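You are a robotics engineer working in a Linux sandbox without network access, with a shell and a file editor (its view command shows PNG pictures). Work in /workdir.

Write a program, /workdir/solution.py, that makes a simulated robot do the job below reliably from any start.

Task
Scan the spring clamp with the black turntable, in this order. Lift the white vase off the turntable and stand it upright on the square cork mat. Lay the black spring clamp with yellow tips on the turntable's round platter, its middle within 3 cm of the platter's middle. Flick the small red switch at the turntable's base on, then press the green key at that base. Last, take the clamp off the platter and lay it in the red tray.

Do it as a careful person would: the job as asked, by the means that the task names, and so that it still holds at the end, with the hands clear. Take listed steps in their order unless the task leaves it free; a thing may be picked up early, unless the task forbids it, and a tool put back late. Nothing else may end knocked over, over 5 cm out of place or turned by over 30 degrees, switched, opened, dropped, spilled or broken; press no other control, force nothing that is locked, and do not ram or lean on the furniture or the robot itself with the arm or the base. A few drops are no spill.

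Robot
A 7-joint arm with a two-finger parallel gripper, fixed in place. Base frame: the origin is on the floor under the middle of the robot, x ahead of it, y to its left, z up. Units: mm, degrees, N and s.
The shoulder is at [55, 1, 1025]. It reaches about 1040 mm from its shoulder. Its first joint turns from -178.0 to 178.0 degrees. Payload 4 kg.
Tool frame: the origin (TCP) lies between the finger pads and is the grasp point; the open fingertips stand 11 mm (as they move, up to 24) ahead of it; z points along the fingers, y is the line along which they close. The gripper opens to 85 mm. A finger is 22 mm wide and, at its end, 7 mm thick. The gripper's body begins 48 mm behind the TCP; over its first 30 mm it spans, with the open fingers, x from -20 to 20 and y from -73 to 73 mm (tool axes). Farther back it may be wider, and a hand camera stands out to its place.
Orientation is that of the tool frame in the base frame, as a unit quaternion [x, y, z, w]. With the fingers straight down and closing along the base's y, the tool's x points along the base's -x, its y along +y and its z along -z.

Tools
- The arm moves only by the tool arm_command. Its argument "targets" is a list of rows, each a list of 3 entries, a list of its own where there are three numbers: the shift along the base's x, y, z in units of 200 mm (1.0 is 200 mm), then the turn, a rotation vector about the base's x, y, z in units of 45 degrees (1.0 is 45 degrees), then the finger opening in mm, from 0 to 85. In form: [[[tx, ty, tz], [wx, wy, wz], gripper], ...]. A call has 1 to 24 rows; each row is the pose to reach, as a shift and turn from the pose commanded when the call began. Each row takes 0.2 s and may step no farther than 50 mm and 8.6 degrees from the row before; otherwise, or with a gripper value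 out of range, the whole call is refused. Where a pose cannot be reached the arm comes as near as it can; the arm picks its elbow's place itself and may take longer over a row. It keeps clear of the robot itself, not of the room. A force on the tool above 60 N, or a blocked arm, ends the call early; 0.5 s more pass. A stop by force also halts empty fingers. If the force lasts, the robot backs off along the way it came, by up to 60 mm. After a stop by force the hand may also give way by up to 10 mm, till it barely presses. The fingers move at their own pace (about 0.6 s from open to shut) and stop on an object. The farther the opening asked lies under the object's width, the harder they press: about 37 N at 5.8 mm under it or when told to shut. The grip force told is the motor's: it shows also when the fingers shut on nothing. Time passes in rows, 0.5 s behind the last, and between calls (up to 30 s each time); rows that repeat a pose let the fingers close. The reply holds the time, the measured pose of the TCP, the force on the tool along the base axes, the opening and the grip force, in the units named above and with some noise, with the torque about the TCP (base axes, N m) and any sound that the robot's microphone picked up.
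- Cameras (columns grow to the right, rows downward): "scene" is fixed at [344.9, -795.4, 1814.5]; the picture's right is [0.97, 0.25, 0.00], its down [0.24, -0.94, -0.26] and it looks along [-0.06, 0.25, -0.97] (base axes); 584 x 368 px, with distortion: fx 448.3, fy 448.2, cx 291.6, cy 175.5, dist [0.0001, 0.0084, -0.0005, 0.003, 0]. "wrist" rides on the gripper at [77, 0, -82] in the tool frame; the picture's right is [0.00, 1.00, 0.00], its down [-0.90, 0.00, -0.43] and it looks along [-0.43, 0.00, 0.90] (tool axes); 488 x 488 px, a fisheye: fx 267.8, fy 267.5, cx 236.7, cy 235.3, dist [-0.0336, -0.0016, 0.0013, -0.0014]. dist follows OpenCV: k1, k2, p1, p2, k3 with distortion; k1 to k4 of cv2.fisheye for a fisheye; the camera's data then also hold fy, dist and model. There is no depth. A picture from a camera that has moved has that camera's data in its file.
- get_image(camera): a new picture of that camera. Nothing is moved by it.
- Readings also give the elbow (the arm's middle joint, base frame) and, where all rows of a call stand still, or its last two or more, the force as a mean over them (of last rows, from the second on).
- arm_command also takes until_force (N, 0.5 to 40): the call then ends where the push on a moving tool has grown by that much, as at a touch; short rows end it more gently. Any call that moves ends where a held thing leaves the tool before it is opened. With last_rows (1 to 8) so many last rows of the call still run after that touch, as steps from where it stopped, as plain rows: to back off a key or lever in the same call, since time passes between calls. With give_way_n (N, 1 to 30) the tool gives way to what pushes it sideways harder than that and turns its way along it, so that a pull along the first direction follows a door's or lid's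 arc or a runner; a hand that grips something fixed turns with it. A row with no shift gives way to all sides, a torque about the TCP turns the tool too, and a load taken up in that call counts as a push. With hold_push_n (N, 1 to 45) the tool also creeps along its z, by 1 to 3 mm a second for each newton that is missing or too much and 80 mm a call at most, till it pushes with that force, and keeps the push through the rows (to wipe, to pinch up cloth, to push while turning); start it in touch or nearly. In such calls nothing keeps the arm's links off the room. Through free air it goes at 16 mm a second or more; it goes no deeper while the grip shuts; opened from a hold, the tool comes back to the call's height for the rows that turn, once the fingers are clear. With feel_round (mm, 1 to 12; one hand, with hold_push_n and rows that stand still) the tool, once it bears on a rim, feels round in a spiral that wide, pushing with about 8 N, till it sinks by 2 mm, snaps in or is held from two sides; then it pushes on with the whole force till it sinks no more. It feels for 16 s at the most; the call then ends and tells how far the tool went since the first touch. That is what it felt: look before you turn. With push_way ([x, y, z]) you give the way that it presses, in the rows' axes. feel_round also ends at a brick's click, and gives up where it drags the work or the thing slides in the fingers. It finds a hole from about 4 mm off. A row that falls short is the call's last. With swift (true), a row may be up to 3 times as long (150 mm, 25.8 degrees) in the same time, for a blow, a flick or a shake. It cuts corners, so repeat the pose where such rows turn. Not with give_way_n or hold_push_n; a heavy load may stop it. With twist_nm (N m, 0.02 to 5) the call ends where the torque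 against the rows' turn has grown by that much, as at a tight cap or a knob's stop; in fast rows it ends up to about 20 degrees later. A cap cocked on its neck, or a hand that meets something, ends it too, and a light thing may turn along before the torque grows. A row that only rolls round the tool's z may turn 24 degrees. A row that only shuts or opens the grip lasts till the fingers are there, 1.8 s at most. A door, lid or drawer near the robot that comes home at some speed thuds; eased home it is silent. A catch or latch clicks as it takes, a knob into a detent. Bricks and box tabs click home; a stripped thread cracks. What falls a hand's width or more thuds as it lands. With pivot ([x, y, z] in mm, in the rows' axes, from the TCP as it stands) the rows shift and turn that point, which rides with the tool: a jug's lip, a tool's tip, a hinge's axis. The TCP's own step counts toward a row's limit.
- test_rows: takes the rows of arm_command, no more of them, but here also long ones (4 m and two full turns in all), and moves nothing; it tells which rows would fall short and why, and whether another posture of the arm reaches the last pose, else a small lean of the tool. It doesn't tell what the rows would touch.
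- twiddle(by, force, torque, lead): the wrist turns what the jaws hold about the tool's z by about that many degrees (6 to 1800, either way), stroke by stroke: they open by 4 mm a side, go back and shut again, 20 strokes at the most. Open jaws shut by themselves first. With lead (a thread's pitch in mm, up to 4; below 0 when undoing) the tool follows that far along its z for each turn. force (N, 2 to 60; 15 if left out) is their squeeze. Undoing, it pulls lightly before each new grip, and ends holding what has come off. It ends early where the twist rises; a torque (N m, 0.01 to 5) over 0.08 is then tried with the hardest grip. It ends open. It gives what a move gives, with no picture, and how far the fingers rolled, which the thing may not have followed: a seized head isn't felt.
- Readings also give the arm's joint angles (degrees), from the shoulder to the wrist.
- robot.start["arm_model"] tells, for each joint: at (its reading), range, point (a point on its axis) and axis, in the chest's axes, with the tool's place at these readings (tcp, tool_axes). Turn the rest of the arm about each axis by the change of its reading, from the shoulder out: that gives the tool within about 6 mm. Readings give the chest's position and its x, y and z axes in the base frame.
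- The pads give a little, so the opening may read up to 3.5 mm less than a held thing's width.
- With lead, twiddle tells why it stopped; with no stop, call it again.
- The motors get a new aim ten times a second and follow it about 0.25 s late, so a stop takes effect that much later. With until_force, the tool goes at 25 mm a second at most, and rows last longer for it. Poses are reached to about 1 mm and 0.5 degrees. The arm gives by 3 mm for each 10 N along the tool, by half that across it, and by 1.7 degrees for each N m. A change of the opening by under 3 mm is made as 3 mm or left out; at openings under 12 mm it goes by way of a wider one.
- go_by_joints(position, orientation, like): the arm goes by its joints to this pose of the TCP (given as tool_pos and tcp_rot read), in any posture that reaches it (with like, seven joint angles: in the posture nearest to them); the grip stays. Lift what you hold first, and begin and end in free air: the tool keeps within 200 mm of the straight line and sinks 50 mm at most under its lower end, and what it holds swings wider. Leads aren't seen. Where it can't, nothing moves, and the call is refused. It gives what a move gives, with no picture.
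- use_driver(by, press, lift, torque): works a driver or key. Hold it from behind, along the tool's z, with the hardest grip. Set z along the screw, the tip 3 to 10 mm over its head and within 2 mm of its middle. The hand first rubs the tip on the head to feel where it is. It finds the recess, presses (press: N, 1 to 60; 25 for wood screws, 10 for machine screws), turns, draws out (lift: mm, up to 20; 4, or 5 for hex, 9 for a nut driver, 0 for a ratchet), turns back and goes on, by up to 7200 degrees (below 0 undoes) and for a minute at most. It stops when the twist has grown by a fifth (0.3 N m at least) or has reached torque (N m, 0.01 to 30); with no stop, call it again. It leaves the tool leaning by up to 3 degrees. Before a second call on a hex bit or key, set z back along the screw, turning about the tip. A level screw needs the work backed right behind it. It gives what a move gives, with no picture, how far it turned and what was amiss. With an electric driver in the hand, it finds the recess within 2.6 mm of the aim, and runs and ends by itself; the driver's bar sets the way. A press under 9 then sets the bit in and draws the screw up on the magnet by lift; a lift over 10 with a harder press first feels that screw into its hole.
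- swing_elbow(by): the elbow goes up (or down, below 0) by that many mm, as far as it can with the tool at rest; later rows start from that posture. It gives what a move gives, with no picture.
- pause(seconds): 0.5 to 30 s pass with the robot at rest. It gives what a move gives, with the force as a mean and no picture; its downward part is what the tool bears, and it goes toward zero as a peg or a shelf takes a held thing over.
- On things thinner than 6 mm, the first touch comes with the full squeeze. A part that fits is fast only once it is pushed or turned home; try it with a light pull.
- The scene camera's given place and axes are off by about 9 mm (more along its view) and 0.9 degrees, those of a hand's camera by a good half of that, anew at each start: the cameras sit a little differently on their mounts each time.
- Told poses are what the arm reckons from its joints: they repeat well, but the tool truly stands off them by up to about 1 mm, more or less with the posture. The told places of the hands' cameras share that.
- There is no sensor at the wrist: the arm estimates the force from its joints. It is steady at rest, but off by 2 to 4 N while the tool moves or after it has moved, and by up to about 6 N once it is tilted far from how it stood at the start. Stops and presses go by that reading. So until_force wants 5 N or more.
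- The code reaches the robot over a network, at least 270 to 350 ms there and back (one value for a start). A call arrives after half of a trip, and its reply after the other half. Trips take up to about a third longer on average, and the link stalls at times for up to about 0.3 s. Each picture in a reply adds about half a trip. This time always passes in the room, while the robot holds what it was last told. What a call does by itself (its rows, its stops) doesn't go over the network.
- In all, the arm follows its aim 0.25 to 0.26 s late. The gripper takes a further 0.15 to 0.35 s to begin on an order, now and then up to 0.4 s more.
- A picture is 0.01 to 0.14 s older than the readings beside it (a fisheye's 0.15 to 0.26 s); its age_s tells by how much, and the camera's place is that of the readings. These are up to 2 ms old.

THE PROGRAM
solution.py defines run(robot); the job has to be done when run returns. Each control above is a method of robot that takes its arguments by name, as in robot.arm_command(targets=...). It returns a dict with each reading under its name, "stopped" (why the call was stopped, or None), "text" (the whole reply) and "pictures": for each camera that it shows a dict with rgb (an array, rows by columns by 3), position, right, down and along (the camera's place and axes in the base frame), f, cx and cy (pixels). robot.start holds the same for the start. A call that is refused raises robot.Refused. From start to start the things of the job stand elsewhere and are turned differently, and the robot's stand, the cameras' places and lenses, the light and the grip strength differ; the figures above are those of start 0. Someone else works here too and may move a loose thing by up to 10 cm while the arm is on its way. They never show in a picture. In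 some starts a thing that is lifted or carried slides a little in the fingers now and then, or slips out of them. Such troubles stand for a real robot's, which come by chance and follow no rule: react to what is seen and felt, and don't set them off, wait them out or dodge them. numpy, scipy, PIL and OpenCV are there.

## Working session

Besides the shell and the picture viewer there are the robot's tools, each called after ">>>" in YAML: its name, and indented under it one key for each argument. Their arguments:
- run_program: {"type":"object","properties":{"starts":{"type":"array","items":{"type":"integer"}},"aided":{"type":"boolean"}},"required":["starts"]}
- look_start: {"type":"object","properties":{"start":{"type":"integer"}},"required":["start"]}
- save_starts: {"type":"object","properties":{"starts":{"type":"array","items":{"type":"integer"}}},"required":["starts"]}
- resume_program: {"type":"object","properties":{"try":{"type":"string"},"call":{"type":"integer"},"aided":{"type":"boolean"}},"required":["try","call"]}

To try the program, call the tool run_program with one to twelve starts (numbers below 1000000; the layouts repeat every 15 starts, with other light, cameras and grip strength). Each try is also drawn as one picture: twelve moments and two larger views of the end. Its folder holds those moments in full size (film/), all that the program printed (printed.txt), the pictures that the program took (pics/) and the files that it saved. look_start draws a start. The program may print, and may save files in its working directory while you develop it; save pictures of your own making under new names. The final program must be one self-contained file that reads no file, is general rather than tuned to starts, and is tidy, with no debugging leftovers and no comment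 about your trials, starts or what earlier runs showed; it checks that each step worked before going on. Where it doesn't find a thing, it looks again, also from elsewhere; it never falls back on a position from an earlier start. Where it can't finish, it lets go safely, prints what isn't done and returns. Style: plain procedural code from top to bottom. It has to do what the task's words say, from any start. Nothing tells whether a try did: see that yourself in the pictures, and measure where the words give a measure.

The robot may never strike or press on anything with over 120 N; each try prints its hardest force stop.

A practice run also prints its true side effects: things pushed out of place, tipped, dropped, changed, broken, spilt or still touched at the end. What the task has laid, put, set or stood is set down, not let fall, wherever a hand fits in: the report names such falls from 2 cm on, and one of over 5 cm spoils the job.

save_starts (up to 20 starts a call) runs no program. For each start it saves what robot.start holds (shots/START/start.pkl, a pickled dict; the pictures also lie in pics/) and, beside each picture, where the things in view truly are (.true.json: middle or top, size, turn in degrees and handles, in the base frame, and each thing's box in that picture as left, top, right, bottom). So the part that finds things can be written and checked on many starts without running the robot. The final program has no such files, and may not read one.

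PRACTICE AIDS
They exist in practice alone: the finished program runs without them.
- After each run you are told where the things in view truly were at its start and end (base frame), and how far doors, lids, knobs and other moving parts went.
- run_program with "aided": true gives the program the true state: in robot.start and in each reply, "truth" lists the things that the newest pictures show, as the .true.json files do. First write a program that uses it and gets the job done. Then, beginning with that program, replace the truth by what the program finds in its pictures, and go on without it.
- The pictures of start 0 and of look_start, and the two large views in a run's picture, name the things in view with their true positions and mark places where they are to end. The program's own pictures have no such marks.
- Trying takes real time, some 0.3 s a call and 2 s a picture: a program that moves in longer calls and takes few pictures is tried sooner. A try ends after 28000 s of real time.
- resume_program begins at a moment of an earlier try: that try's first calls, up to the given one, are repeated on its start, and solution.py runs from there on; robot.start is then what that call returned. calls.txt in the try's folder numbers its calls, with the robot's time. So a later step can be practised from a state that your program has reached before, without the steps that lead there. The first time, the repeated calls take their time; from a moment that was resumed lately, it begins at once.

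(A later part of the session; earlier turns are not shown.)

```bash
cd /workdir && sed -n 1,700p solution.py
```

```text
"""Scan a spring clamp on a turntable: vase to the mat, clamp to the platter, switch on,
key pressed, clamp to the tray.  Lengths are in mm, angles in degrees, forces in N."""
import itertools

import cv2
import numpy as np
from scipy.optimize import least_squares
from scipy.spatial import ConvexHull, cKDTree
from scipy.spatial.transform import Rotation

UP = np.array([0.0, 0.0, 1.0])

# The robot.
FULL_OPEN = 85.0
UPPER_ARM, FOREARM, WRIST_TO_TCP = 420.8, 314.4, 309.5
REACH = (300.0, 729.0)                      # comfortable span from shoulder to wrist
CAMERA_IN_TOOL = np.array([77.0, 0.0, -82.0])
CAMERA_LEAN = 25.5

# The things.  Each has its origin in the middle of its underside.  The turntable's x runs
# from its controls to its back, the clamp's toward its jaws, the tray's along its length.
BENCH_HEIGHT_GUESS = 720.0
HOUSING = (120.0, 110.0, 55.0)              # half length, half width, height
PLATTER_RADIUS, PLATTER_TOP = 97.0, 67.0
SCREW = np.array([109.3, 99.2, 54.7])
DOT_COUNT, DOT_RADIUS, DOT_HEIGHT = 7, 80.2, 67.5
SWITCH_PIVOT = np.array([-120.0, 88.0, 27.0])
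KEY_FACE = np.array([-130.0, -85.0, 27.5])
MAT = (50.0, 50.0, 10.0)
TRAY = (90.0, 70.0, 35.0)
TRAY_WALL = 3.0
VASE_PROFILE = np.array([[0, 20], [12, 27], [35, 34], [58, 28], [82, 14], [100, 20]], float)
VASE_BELLY = np.array([0.0, 0.0, 35.0])
CLAMP_ARM = np.array([[60, 13], [50, 17.6], [35, 20], [10, 21.2], [-12, 23], [-38, 28], [-66, 37]])
CLAMP_SLEEVE = np.array([[-35.6, 36.2], [-70.7, 39.5]])
CLAMP_PIVOT, CLAMP_HEIGHT = 10.0, 24.0
CLAMP_MIDDLE = np.array([0.0, 4.0, 0.0])    # the point that goes over the platter's middle

arm = {}        # the robot, its last reading, the opening asked for and what it holds
world = {}      # the bench's height and the pose (position, rotation) of each thing


class Trouble(Exception):
    """A step cannot be finished."""


# ---------------------------------------------------------------- geometry

def heading(angle):
    return np.array([np.cos(np.radians(angle)), np.sin(np.radians(angle)), 0.0])


def bearing(vector):
    return np.degrees(np.arctan2(vector[1], vector[0]))


def wrap(angle):
    return (angle + 180.0) % 360.0 - 180.0


def turn(axis, angle):
    return Rotation.from_rotvec(np.radians(angle) * np.asarray(axis, float)).as_matrix()


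def flat_pose(x, y, z, yaw):
    return np.array([x, y, z], float), turn(UP, yaw)


def yaw_of(pose):
    return bearing(pose[1][:, 0])


def placed(pose, points):
    return np.asarray(points) @ pose[1].T + pose[0]


def local(pose, points):
    return (np.asarray(points) - pose[0]) @ pose[1]


def compose(a, b):
    return placed(a, b[0]), a[1] @ b[1]


def inverse(pose):
    return -pose[0] @ pose[1], pose[1].T


def shifted(pose, shift):
    return pose[0] + shift, pose[1]


def tool_rotation(azimuth, tilt, spin=0.0):
    """Fingers down and tilted toward the azimuth; with no spin the camera is on top."""
    return turn(UP, azimuth) @ turn([0, -1, 0], tilt) @ turn([1, 0, 0], 180) @ turn(UP, spin)


def box_corners(low, high):
    return np.array(list(itertools.product(*zip(low, high))), float)


def ring(radius, z, count=24):
    return np.array([radius * heading(a) + z * UP for a in np.arange(count) * 360.0 / count])


def outline(half_x, half_y, z, spacing=8.0):
    corners = np.array([[1, 1], [-1, 1], [-1, -1], [1, -1], [1, 1]]) * [half_x, half_y]
    edges = [np.linspace(a, b, int(np.linalg.norm(b - a) / spacing), endpoint=False)
             for a, b in zip(corners, corners[1:])]
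    return np.insert(np.vstack(edges), 2, z, axis=1)


def surface_points(name):
    """Points on a thing, in its own frame, for keeping clear of it."""
    if name == "vase":
        heights = np.linspace(0, 100, 11)
        radii = np.interp(heights, [0, 35, 100], [20, 34, 20])
        return np.vstack([ring(r, z, 16) for z, r in zip(heights, radii)] + [ring(8, 100, 4)])
    if name == "clamp":
        x = np.linspace(-76, 76, 20)
        y = np.interp(x, [-76, -28, -10, 45, 76], [47, 41, 30, 26, 8])
        return np.vstack([np.c_[x, side * y, np.full(20, z)]
                          for side in (-1, 1) for z in (3, CLAMP_HEIGHT)])
    if name == "mat":
        return np.vstack([outline(r, r, MAT[2]) for r in (10, 30, MAT[0])])
    if name == "tray":
        return np.vstack([outline(TRAY[0] - inset, TRAY[1] - inset, z) for inset, z in
                          ((0, TRAY[2]), (TRAY_WALL, TRAY[2]), (TRAY_WALL, 22), (TRAY_WALL, 10))])
    return np.vstack([outline(*HOUSING), outline(HOUSING[0], HOUSING[1], 35)]
                     + [ring(r, PLATTER_TOP, int(r / 2)) for r in (15, 35, 55, 75, PLATTER_RADIUS)])


SURFACE = {name: surface_points(name) for name in ("turntable", "vase", "mat", "clamp", "tray")}
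# A fallen vase rests on its belly and its lip; this is its pose from the spot under the belly.
ON_ITS_SIDE = np.array([-34.2, 0.0, 40.6]), turn([0, 1, 0], 102.2)


def fallen(name, pose):
    return name == "vase" and pose[1][2, 2] < 0.5


def fingertip_lead(opening):
    """How far the fingertips stand ahead of the TCP; they swing forward as they shut."""
    return 24.0 - 57.0 * (0.9947 - np.sqrt(1.0 - (opening / 114.0 - 0.103) ** 2))


def hand_boxes(opening):
    """Boxes (low corner, high corner) round the hand, in the tool frame."""
    tip, half = fingertip_lead(opening), opening / 2
    span = 60 + 13 * opening / FULL_OPEN
    boxes = [([-20, -span, -90], [20, span, -48]), ([-42, -48, -330], [42, 48, -78]),
             ([40, -25, -130], [100, 25, -70])]
    for low, high in (([-11, half, tip - 37], [11, half + 7, tip]),
                      ([-14, half, -48], [14, half + 30, tip - 35])):
        boxes += [(low, high), ([low[0], -high[1], low[2]], [high[0], -low[1], high[2]])]
    return np.array(boxes, float)


def obstacles(*ignored):
    return np.vstack([placed(world[name], SURFACE[name]) for name in SURFACE
                      if name in world and name not in ignored] or [np.zeros((1, 3))])


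def hand_clearance(pose, opening, points):
    boxes = hand_boxes(opening)
    points = local(pose, points)[:, None]
    gaps = np.maximum(np.maximum(boxes[:, 0] - points, points - boxes[:, 1]), 0)
    return np.sqrt((gaps ** 2).sum(axis=2).min())


def lowest_point(pose, opening):
    boxes = hand_boxes(opening)
    return pose[0][2] + np.minimum(boxes[:, 0] * pose[1][2], boxes[:, 1] * pose[1][2]).sum(axis=1).min()


def radial(point):
    return bearing(point - arm["shoulder"])


def wrist_twist(pose):
    """Roughly the last joint's angle: how far the camera's side is turned from straight out."""
    outward = heading(radial(pose[0]))
    swing = Rotation.align_vectors([-UP], [pose[1][:, 2]])[0]
    return wrap(bearing(swing.apply(pose[1][:, 0])) - bearing(outward))


def posture(pose):
    """The joint angles that give a pose with the elbow up and the wrist bent the usual way."""
    wrist = pose[0] - WRIST_TO_TCP * pose[1][:, 2] - arm["shoulder"]
    span = np.linalg.norm(wrist)
    rise = np.degrees(np.arcsin(wrist[2] / span))
    at_shoulder, at_wrist = (np.degrees(np.arccos(np.clip((span ** 2 + a ** 2 - b ** 2) / (2 * span * a), -1, 1)))
                             for a, b in ((UPPER_ARM, FOREARM), (FOREARM, UPPER_ARM)))
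    hand = tool_rotation(bearing(wrist), 90 + rise - at_wrist).T @ pose[1]
    return np.array([bearing(wrist), 90 - rise - at_shoulder, 0, at_shoulder + at_wrist, -bearing(-hand[:, 2]),
                     np.degrees(np.arccos(np.clip(hand[2, 2], -1, 1))), bearing(hand[2])])


def strain(pose):
    """Zero for a pose that the arm reaches with ease, 100 and more where it does not reach it."""
    span = np.linalg.norm(pose[0] - WRIST_TO_TCP * pose[1][:, 2] - arm["shoulder"])
    twist = abs(wrist_twist(pose))
    beyond = max(REACH[0] - span, span - REACH[1], twist - 125)
    if beyond > 0:
        return 100.0 + beyond
    roll, bend = np.abs(posture(pose)[4:6])
    return max(beyond + 40, 0) / 6 + twist / 40 + max(roll - 70, 0) / 30 + max(20 - bend, 0) / 6


# ---------------------------------------------------------------- pictures

def tube(start, end, height, radii):
    """A bar with rounded ends that lies level between two points."""
    ball = np.vstack([ring(np.cos(a), np.sin(a), 8) for a in np.radians([-70, -35, 0, 35, 70])]) * radii
    return np.vstack([ball + [*point, height] for point in (start, end)])


def lever(angle):
    return box_corners([-26.5, -7, -2], [0, 7, 3]) @ turn([0, 1, 0], angle).T + SWITCH_PIVOT


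def block(half_x, half_y, height):
    return box_corners([-half_x, -half_y, 0], [half_x, half_y, height])


def clamp_parts():
    parts = [("yellow", box_corners([57.5, -7.4, 12], [75.6, 7.4, 24.5]))]
    for side in ([1, 1], [1, -1]):
        spine = CLAMP_ARM * side
        parts += [("yellow", tube(*(CLAMP_SLEEVE * side), 12, [8.5, 8.2, 13.3]))]
        parts += [("dark", tube(a, b, 12.8, [7.5, 7.5, 11.3])) for a, b in zip(spine, spine[1:])]
    return parts


def turntable_parts():
    half_x, half_y, height = HOUSING
    housing = np.vstack([box_corners([-x, -y, 7.5], [x, y, top]) for x, y, top in (
        (half_x, half_y - 6, 47), (half_x - 6, half_y, 47), (half_x - 8, half_y - 8, height))])
    platter = np.vstack([ring(PLATTER_RADIUS, z) for z in (height, PLATTER_TOP)])
    key = np.vstack([ring(9.7, depth, 12)[:, ::-1] for depth in (0, 12)]) + KEY_FACE
    return [("dark", housing), ("dark", platter), ("red", lever(-25)), ("green", key)]


# Each thing as convex parts of one colour.
PARTS = {
    "turntable": turntable_parts(),
    "mat": [("cork", block(*MAT))],
    "tray": [("red", block(*TRAY))],
    "clamp": clamp_parts(),
    "vase": [("white", np.vstack([ring(r, z, 32) for z, r in VASE_PROFILE[span]]))
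             for span in (np.s_[:-1], np.s_[-2:])],
}
PARTS["fallen vase"] = [(colour, placed(ON_ITS_SIDE, points)) for colour, points in PARTS["vase"]]
FACES = {name: [ConvexHull(points).equations for _, points in parts] for name, parts in PARTS.items()}


def ramp(values, zero, one):
    return np.clip((values - zero) / (one - zero), 0, 1)


def colour_evidence(rgb):
    """For each colour, how much each pixel of a white-balanced picture looks like it, from 0 to about 1."""
    red, green, blue = cv2.split(rgb)
    value = rgb.max(axis=2)
    chroma = value - rgb.min(axis=2)
    saturation = chroma / (value + 0.03)
    hue = wrap(cv2.cvtColor(rgb, cv2.COLOR_RGB2HSV)[..., 0])
    lit = ramp(chroma, 0.05, 0.12)
    return {
        "dark": ramp(value, 0.7, 0.25) * ramp(chroma, 0.3, 0.12),
        "white": 2 * rgb.min(axis=2),
        "red": ramp((red - np.maximum(green, blue)) / (red + 0.03), 0.15, 0.55) * ramp(hue, 22, 14) * lit,
        "green": ramp((green - np.maximum(red, blue)) / (green + 0.03), 0.1, 0.35) * lit,
        "yellow": 1.3 * ramp(1.5 * np.minimum(red, green) - 0.5 * red - blue, 0, 0.45),
        "cork": ramp(saturation, 0.15, 0.45) * ramp(hue, 12, 20) * ramp(hue, 46, 39) * lit,
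    }


def make_view(picture):
    """A picture freed of its lens's distortion and colour cast, with what the searches need."""
    rgb = picture["rgb"].astype(np.float32) / 255
    lens = np.array([[picture["f"], 0, picture["cx"]], [0, picture["fy"], picture["cy"]], [0, 0, 1]])
    distortion = np.asarray(picture["dist"], float)
    valid = np.ones(rgb.shape[:2], np.float32)
    if picture["model"] == "fisheye":
        size = (int(2.7 * picture["f"]),) * 2
        pinhole = np.array([[picture["f"], 0, size[0] / 2], [0, picture["f"], size[1] / 2], [0, 0, 1]])
        maps = cv2.fisheye.initUndistortRectifyMap(lens, distortion, np.eye(3), pinhole, size, cv2.CV_32FC1)
        rows, columns = np.indices(valid.shape)
        valid[np.hypot(columns - picture["cx"], rows - picture["cy"]) > 0.94 * picture["f"]] = 0
    else:
        size, pinhole = rgb.shape[1::-1], lens
        maps = cv2.initUndistortRectifyMap(lens, distortion, np.eye(3), pinhole, size, cv2.CV_32FC1)
    value = rgb.max(axis=2)
    plain = (valid > 0) & (rgb.min(axis=2) > 0.72 * value)
    white = np.median(rgb[plain & (value >= 0.8 * np.percentile(value[plain], 93))], axis=0)
    rgb = cv2.remap(rgb / white, *maps, cv2.INTER_LINEAR, borderMode=cv2.BORDER_REPLICATE)
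    told = np.array(picture["position"], float), np.column_stack([picture[k] for k in ("right", "down", "along")])
    return {"told": told, "pose": told, "pinhole": pinhole,
            "grey": cv2.GaussianBlur(rgb.mean(axis=2), (0, 0), 1.0),
            "colours": colour_evidence(cv2.GaussianBlur(rgb, (0, 0), 0.6)),
            "visible": (cv2.remap(valid, *maps, cv2.INTER_LINEAR) > 0.99).astype(np.float32)}


def project(view, points):
    seen = local(view["pose"], points)
    return seen[..., :2] / np.maximum(seen[..., 2:], 15) * np.diag(view["pinhole"])[:2] + view["pinhole"][:2, 2]


def on_plane(camera, pinhole, pixels, height):
    """Where the lines of sight through the pixels meet level planes."""
    rays = np.c_[pixels, np.ones(len(pixels))] @ np.linalg.inv(pinhole).T @ camera[1].T
    return camera[0] + rays * ((height - camera[0][2]) / rays[:, 2])[:, None]


def paint(canvas, pixels, value=255):
    hull = cv2.convexHull(np.round(np.clip(pixels, -4000, 4000) * 16).astype(np.int32))
    cv2.fillConvexPoly(canvas, hull, value, cv2.LINE_8, 4)


def without(view, shapes, margin):
    """The view with the pixels that show these convex shapes left out."""
    covered = np.zeros(view["grey"].shape, np.uint8)
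    for points in shapes:
        paint(covered, project(view, points))
    covered = cv2.dilate(covered, np.ones((2 * margin + 1,) * 2, np.uint8))
    return dict(view, visible=view["visible"] * (covered == 0))


def shapes_of(name, pose):
    return [placed(pose, points) for _, points in PARTS[name]]


def without_hand(view, pose, opening):
    boxes = np.delete(hand_boxes(opening), [1, 2], axis=0)
    boxes[0, 0, 2] = -120
    return without(view, [placed(pose, box_corners(*box)) for box in boxes], 6)


# ---------------------------------------------------------------- finding a thing in pictures

SYMMETRY = {"turntable": 360, "clamp": 360, "tray": 180, "mat": 90, "vase": 10, "fallen vase": 360}
# How far a fit may stray, in x, y, z and round them.
LEVEL = (40, 40, 0.01, 0.01, 0.01, 30)
ANY_HEIGHT = (40, 40, 20, 0.5, 0.5, 30)
ANY_POSE = (30, 30, 15, 12, 12, 20)
IN_HAND = (10, 10, 0.01, 0.01, 0.01, 1)


def sample(image, pixels):
    return cv2.remap(image, pixels.astype(np.float32), None, cv2.INTER_LINEAR)


def turn_between(name, a, b):
    """The smallest turn that takes a thing from one heading to one that looks like the other."""
    period = SYMMETRY[name]
    return np.abs((a - b + period / 2) % period - period / 2)


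def rough_poses(view, name, centre, reach, count=5):
    """Likely poses of a thing that stands at the centre's height, from a top view of the picture."""
    cell, half = 4.0, 48
    offsets = np.arange(-reach // cell - half, reach // cell + half + 1) * cell
    grid = np.dstack([*np.meshgrid(offsets, offsets), np.zeros((len(offsets),) * 2)]) + centre
< truncated lines 365-387 >
...ame, yaws, yaws[layer]) < 35
        scores[alike, max(row - 6, 0):row + 7, max(column - 6, 0):column + 7] = -9
    return poses


def hidden(faces, points, eye):
    """Which points lie behind, or deep in, the convex body with these faces."""
    rays = (eye - points) / np.linalg.norm(eye - points, axis=1, keepdims=True)
    slopes = rays @ faces[:, :3].T + 1e-9
    crossings = -(points @ faces[:, :3].T + faces[:, 3]) / slopes
    entry = np.where(slopes < 0, crossings, -np.inf).max(axis=1)
    return np.where(slopes > 0, crossings, np.inf).min(axis=1) > np.maximum(entry, 0) + 2


def outline_points(view, name, colour, pose):
    """Points of a thing along the outline of one of its colours in the picture, and the normals there."""
    covered = np.zeros(view["grey"].shape, np.uint8)
    points, normals = [], []
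    for corners in [points for shade, points in PARTS[name] if shade == colour]:
        pixels = np.clip(project(view, placed(pose, corners)), -4000, 4000)
        paint(covered, pixels)
        loop = cv2.convexHull(pixels.astype(np.float32), returnPoints=False).ravel()
        loop = np.append(loop, loop[0])
        sides = np.diff(pixels[loop], axis=0)
        ends = np.append(0, np.cumsum(np.linalg.norm(sides, axis=1) + 1e-6))
        count = int(np.clip(ends[-1] / 3, 8, 160))
        stations = (np.arange(count) + 0.5) * ends[-1] / count
        side = np.searchsorted(ends, stations) - 1
        points.append(np.column_stack([np.interp(stations, ends, axis) for axis in corners[loop].T]))
        normals.append(sides[side, ::-1] * [1, -1] / np.diff(ends)[side, None])
    points, normals = np.vstack(points), np.vstack(normals)
    keep = sample(covered, (project(view, placed(pose, points)) + 2 * normals)[None])[0] < 128
    for (shade, _), faces in zip(PARTS[name], FACES[name]):
        if shade != colour:
            keep &= ~hidden(faces, points, local(pose, view["pose"][0]))
    return points[keep], normals[keep]


def trace_edges(view, name, pose, span):
    """Seek the edge of each colour across the thing's expected outline, within so many steps of it."""
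    traces = []
    for colour in dict(PARTS[name]):
        points, normals = outline_points(view, name, colour, pose)
        if len(points) == 0:
            continue
        pixels = project(view, placed(pose, points))
        depth = np.maximum(local(view["pose"], placed(pose, points))[:, 2:], 40)
        step = np.maximum(0.8 * view["pinhole"][0, 0] / depth, 1)
        offsets = np.arange(-span - 3, span + 4)
        lines = pixels[:, None] + (step * normals)[:, None] * offsets[:, None]
        profile, shown = (sample(image, lines) for image in (view["colours"][colour], view["visible"]))
        drop = (profile[:, :-4] + profile[:, 1:-3] - profile[:, 3:-1] - profile[:, 4:]) / 2
        drop *= np.minimum(shown[:, :-4], shown[:, 4:]) > 0.99
        before, peak, after = drop[:, :-2], drop[:, 1:-1], drop[:, 2:]
        appeal = np.sqrt(np.maximum(peak, 0)) * (peak >= np.maximum(before, after)) / (1 + (offsets[3:-3] / span) ** 2)
        best = np.arange(len(points)), appeal.argmax(axis=1)
        offset = best[1] - span + (after - before)[best] / (2 * np.maximum(2 * peak - before - after, 1e-3)[best])
        seen = shown[:, span:span + 7].min(axis=1) > 0.99
        found = (appeal[best] > 0) & (peak[best] > (0.08 if colour == "white" else 0.25))
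        traces.append({"view": view, "points": points[found], "across": (normals / step)[found],
                       "edges": (pixels + offset[:, None] * step * normals)[found], "total": len(points),
                       "seen": seen.sum(), "matched": (seen & found & (np.abs(offset) < 2)).sum()})
    return traces


def nudged(pose, values):
    shift, rotation = small_pose(values)
    return pose[0] + shift, rotation @ pose[1]


def fit_outline(views, name, start, freedom):
    """Move a thing's pose till its outline lies on the edges in the pictures."""
    def errors(values):
        pose = nudged(start, values * freedom)
        return np.concatenate([((project(t["view"], placed(pose, t["points"])) - t["edges"]) * t["across"]).sum(axis=1)
                               for t in traces] + [values])

    values = np.zeros(6)
    for span in (14, 10, 6, 4, 3):
        traces = [t for view in views for t in trace_edges(view, name, nudged(start, values * freedom), span)]
        values = least_squares(errors, values, loss="cauchy", f_scale=span / 4, max_nfev=12).x
    return nudged(start, values * freedom)


def agreement(view, name, pose):
    """How much of the main colour's outline is in sight, how much of that is met, and a mark for all colours."""
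    traces = trace_edges(view, name, pose, 3)
    main = traces[0] if traces else {"seen": 0, "matched": 0, "total": 1}
    return (main["seen"] / main["total"], main["matched"] / max(main["seen"], 1),
            sum(t["matched"] / (t["total"] + 20) for t in traces))


# ---------------------------------------------------------------- the turntable's white marks

def white_marks(view, turntable):
    """Pixels of the housing's corner screws and of the platter's dots, and the screws' places."""
    grey = view["grey"]
    spots = cv2.morphologyEx(grey, cv2.MORPH_TOPHAT, cv2.getStructuringElement(cv2.MORPH_ELLIPSE, (25, 25)))
    count, labels, boxes, _ = cv2.connectedComponentsWithStats(((spots > 0.17) & (grey - spots < 0.5)).astype(np.uint8))
    screws, places, dots = [], [], []
    for label in range(1, count):
        left, top, width, height, area = boxes[label]
        if area < 4 or max(width, height) > 30:
            continue
        window = np.s_[top:top + height, left:left + width]
        weights = np.maximum(spots[window] - 0.5 * spots[window].max(), 0) * (labels[window] == label)
        if view["visible"][window].min() == 0 or weights.sum() == 0:
            continue
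        rows, columns = np.indices(weights.shape)
        pixel = np.array([left + np.average(columns, weights=weights), top + np.average(rows, weights=weights)])
        at_screws, at_dots = local(turntable, on_plane(view["pose"], view["pinhole"], [pixel, pixel],
                                                       turntable[0][2] + np.array([SCREW[2], DOT_HEIGHT])))
        if np.linalg.norm(np.abs(at_screws) - SCREW) < 9:
            screws.append(pixel)
            places.append(SCREW * np.sign(at_screws))
        elif abs(np.hypot(*at_dots[:2]) - DOT_RADIUS) < 7:
            dots.append(pixel)
    return tuple(np.reshape(items, (-1, size)) for items, size in ((screws, 2), (places, 3), (dots, 2)))


def mark_errors(camera, pinhole, marks, turntable):
    """How far the marks lie, in the turntable's planes, from where they belong."""
    screws, places, dots = marks
    screws = local(turntable, on_plane(camera, pinhole, screws, turntable[0][2] + SCREW[2]))
    dots = local(turntable, on_plane(camera, pinhole, dots, turntable[0][2] + DOT_HEIGHT))
    angles = np.arctan2(dots[:, 1], dots[:, 0]) * DOT_COUNT
    uneven = np.angle(np.exp(1j * angles) * np.conj(np.exp(1j * angles).sum())) / DOT_COUNT
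    return np.r_[(screws - places)[:, :2].ravel(), np.hypot(dots[:, 0], dots[:, 1]) - DOT_RADIUS, uneven * DOT_RADIUS]


def small_pose(values):
    return np.array(values[:3]), Rotation.from_rotvec(values[3:], degrees=True).as_matrix()


# ---------------------------------------------------------------- moving

def remember(reading):
    arm["reading"] = reading
    return reading


def tool_pose():
    reading = arm["reading"]
    return np.array(reading["tool_pos"], float), Rotation.from_quat(reading["tcp_rot"]).as_matrix()


def felt_force():
    return np.array(arm["reading"].get("mean force", arm["reading"]["wrist_force"]), float)


def follow(poses, **guards):
    """Go through the poses, one to a row.  False if the arm was stopped or fell short."""
    for first in range(0, len(poses), 24):
        batch, base = poses[first:first + 24], arm["aim"]
        rows = [[((position - base[0]) / 200).tolist(),
                 (Rotation.from_matrix(rotation @ base[1].T).as_rotvec(degrees=True) / 45).tolist(),
                 float(arm["opening"])] for position, rotation in batch]
        reading = remember(arm["robot"].arm_command(targets=rows, **guards))
        arm["clicks"] += "click" in str(reading.get("heard"))
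        if reading["stopped"] or "short" in reading["text"]:
            arm["aim"] = tool_pose()
            return False
        arm["aim"] = batch[-1]
    return True


def straight(start, end, step):
    swing = Rotation.from_matrix(end[1] @ start[1].T).as_rotvec()
    count = int(max(np.linalg.norm(end[0] - start[0]) / step, np.degrees(np.linalg.norm(swing)) / 7)) + 1
    return [(start[0] + s * (end[0] - start[0]), Rotation.from_rotvec(s * swing).as_matrix() @ start[1])
            for s in np.arange(1, count + 1) / count]


def move(pose, step=20.0, rest=1, **guards):
    return follow(straight(arm["aim"], pose, step) + [pose] * rest, **guards)


def set_opening(opening):
    arm["opening"] = opening
    follow([arm["aim"]] * 5)
    return arm["reading"]["width"]


def sweep(start, end, step):
    """Poses along an arc round the robot, with the wrist turning the way that keeps it off its limit."""
    def described(pose):
        offset = pose[0] - arm["shoulder"]
        twist = wrist_twist(pose)
        lean = Rotation.from_matrix(turn(UP, -bearing(offset)) @ pose[1]
                                    @ tool_rotation(twist, 0).T).as_rotvec()
        return np.r_[np.hypot(*offset[:2]), bearing(offset), offset[2], twist, lean]

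    def pose_at(values):
        position = arm["shoulder"] + values[0] * heading(values[1]) + values[2] * UP
        return position, (turn(UP, values[1]) @ Rotation.from_rotvec(values[4:]).as_matrix()
                          @ tool_rotation(values[3], 0))

    a, b = described(start), described(end)
    probes = [pose_at(a + s * (b - a)) for s in np.linspace(0, 1, 11)]
    rows = max(max(np.linalg.norm(q[0] - p[0]) / step,
                   np.degrees(Rotation.from_matrix(q[1] @ p[1].T).magnitude()) / 7.5)
               for p, q in zip(probes, probes[1:]))
    count = int(10 * rows) + 1
    return [pose_at(a + s * (b - a)) for s in np.arange(1, count + 1) / count]


def room_at(pose, points):
    """The gap between the hand, with what it holds, and the bench or the other things."""
    room = min(hand_clearance(pose, arm["opening"], points.data),
               lowest_point(pose, arm["opening"]) - world["bench"])
    if arm["held"]:
        name, grip = arm["held"]
        load = placed(compose(pose, grip), SURFACE[name])
        room = min(room, points.query(load)[0].min(), load[:, 2].min() - world["bench"])
    return room


def things_in_the_way():
    return cKDTree(obstacles(arm["held"][0] if arm["held"] else None))


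def free_path(goal):
    """Poses to a goal in free air, rising as far as it takes to pass over the things on the way."""
    start, points = arm["aim"], things_in_the_way()
    step = 25.0 if arm["held"] else 45.0
    for height in min(start[0][2], goal[0][2]) + np.arange(0, 300, 10):
        above = [shifted(pose, max(height - pose[0][2], 0) * UP) for pose in (start, goal)]
        across = sweep(*above, step)
        if all(room_at(pose, points) >= 20 for pose in above + across):
            break
    rise = straight(start, above[0], 20) if height > start[0][2] else []
    descent = straight(above[1], goal, 20) if height > goal[0][2] else []
    return rise + across + descent + [goal]


def aloft(pose):
    """The pose raised well over everything on the bench, and drawn in as far as the reach demands."""
    pose = shifted(pose, max(world["bench"] + 320 - pose[0][2], 0) * UP)
    outward = heading(radial(pose[0]))
    return min((shifted(pose, shift * outward) for shift in range(-200, 101, 20)),
               key=lambda moved: strain(moved) + np.linalg.norm(moved[0] - pose[0]) / 40)


def wound_up():
    return np.any(np.abs(arm["reading"]["joint angles"])[[2, 4, 6]] > [85, 90, 160])


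def unwind(goal):
    """Ease the last joint off its limit, rise clear of the things, and go by the joints to high
    above the goal, with the elbow up and the wrist not rolled over."""
    robot, last_joint = arm["robot"], arm["reading"]["joint angles"][6]
    roll = np.sign(last_joint) * np.clip(abs(last_joint) - 130, 0, 45)
    move((arm["aim"][0] + 60 * UP, arm["aim"][1] @ turn(UP, roll)))
    if not move(aloft(arm["aim"]), 30):
        return
    over = aloft(goal)
    like = posture(over)
    if abs(like[4]) > 90:
        like[4:] = wrap(like[4] + 180), -like[5], wrap(like[6] + 180)
    try:
        remember(robot.go_by_joints(position=over[0].tolist(), like=like.tolist(),
                                    orientation=Rotation.from_matrix(over[1]).as_quat().tolist()))
    except robot.Refused:
        remember(robot.swing_elbow(by=300))
    arm["aim"] = tool_pose()


def travel(goal):
    """Go to a pose in free air, in a posture that leaves the joints room to work."""
    for attempt in range(3):
        arrived = follow(free_path(goal))
        arm["aim"] = tool_pose()
        if arm["reading"]["stopped"] or attempt == 2 or arrived and (attempt or not wound_up()):
            return arrived
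        unwind(goal)


def viewpoint(target, distance, azimuth=0.0, slant=10.0):
    """A pose from which the hand's camera sees the target clear of the fingers.

    The azimuth counts from straight out and the slant from straight down; the pose departs
    from both as little as the arm's reach and the things nearby allow.  What the hand holds
    is kept level."""
    options = []
    for swing, lean in itertools.product(range(-90, 91, 15), range(-10, 41, 5)):
        direction = radial(target) + azimuth + swing
        if arm["held"]:
            rotation = turn(UP, direction - bearing(arm["aim"][1][:, 0])) @ arm["aim"][1]
            sight = rotation @ turn([0, 1, 0], 22 + lean / 2 - CAMERA_LEAN)[:, 2]
        else:
            rotation = tool_rotation(direction, slant + lean + CAMERA_LEAN - 10)
            sight = tool_rotation(direction, slant + lean)[:, 2]
        pose = target - distance * sight - rotation @ CAMERA_IN_TOOL, rotation
        options.append((strain(pose) + abs(swing) / 10 + abs(lean) / 4, pose))
    options.sort(key=lambda option: option[0])
    points = things_in_the_way()
    for cost, pose in options:
        if cost < 100 and room_at(pose, points) > 20:
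            return pose
    return viewpoint(target, distance + 40, azimuth, slant) if distance < 500 else options[0][1]


# ---------------------------------------------------------------- looking

LOOSE_THINGS = ("tray", "mat", "clamp", "vase")


def look(camera):
    view = make_view(arm["robot"].get_image(camera=camera)["pictures"][camera])
    if arm["held"]:
        world[arm["held"][0]] = compose(tool_pose(), arm["held"][1])
    if camera == "scene":
        return view
    view["pose"] = compose(view["told"], arm["camera error"])
```

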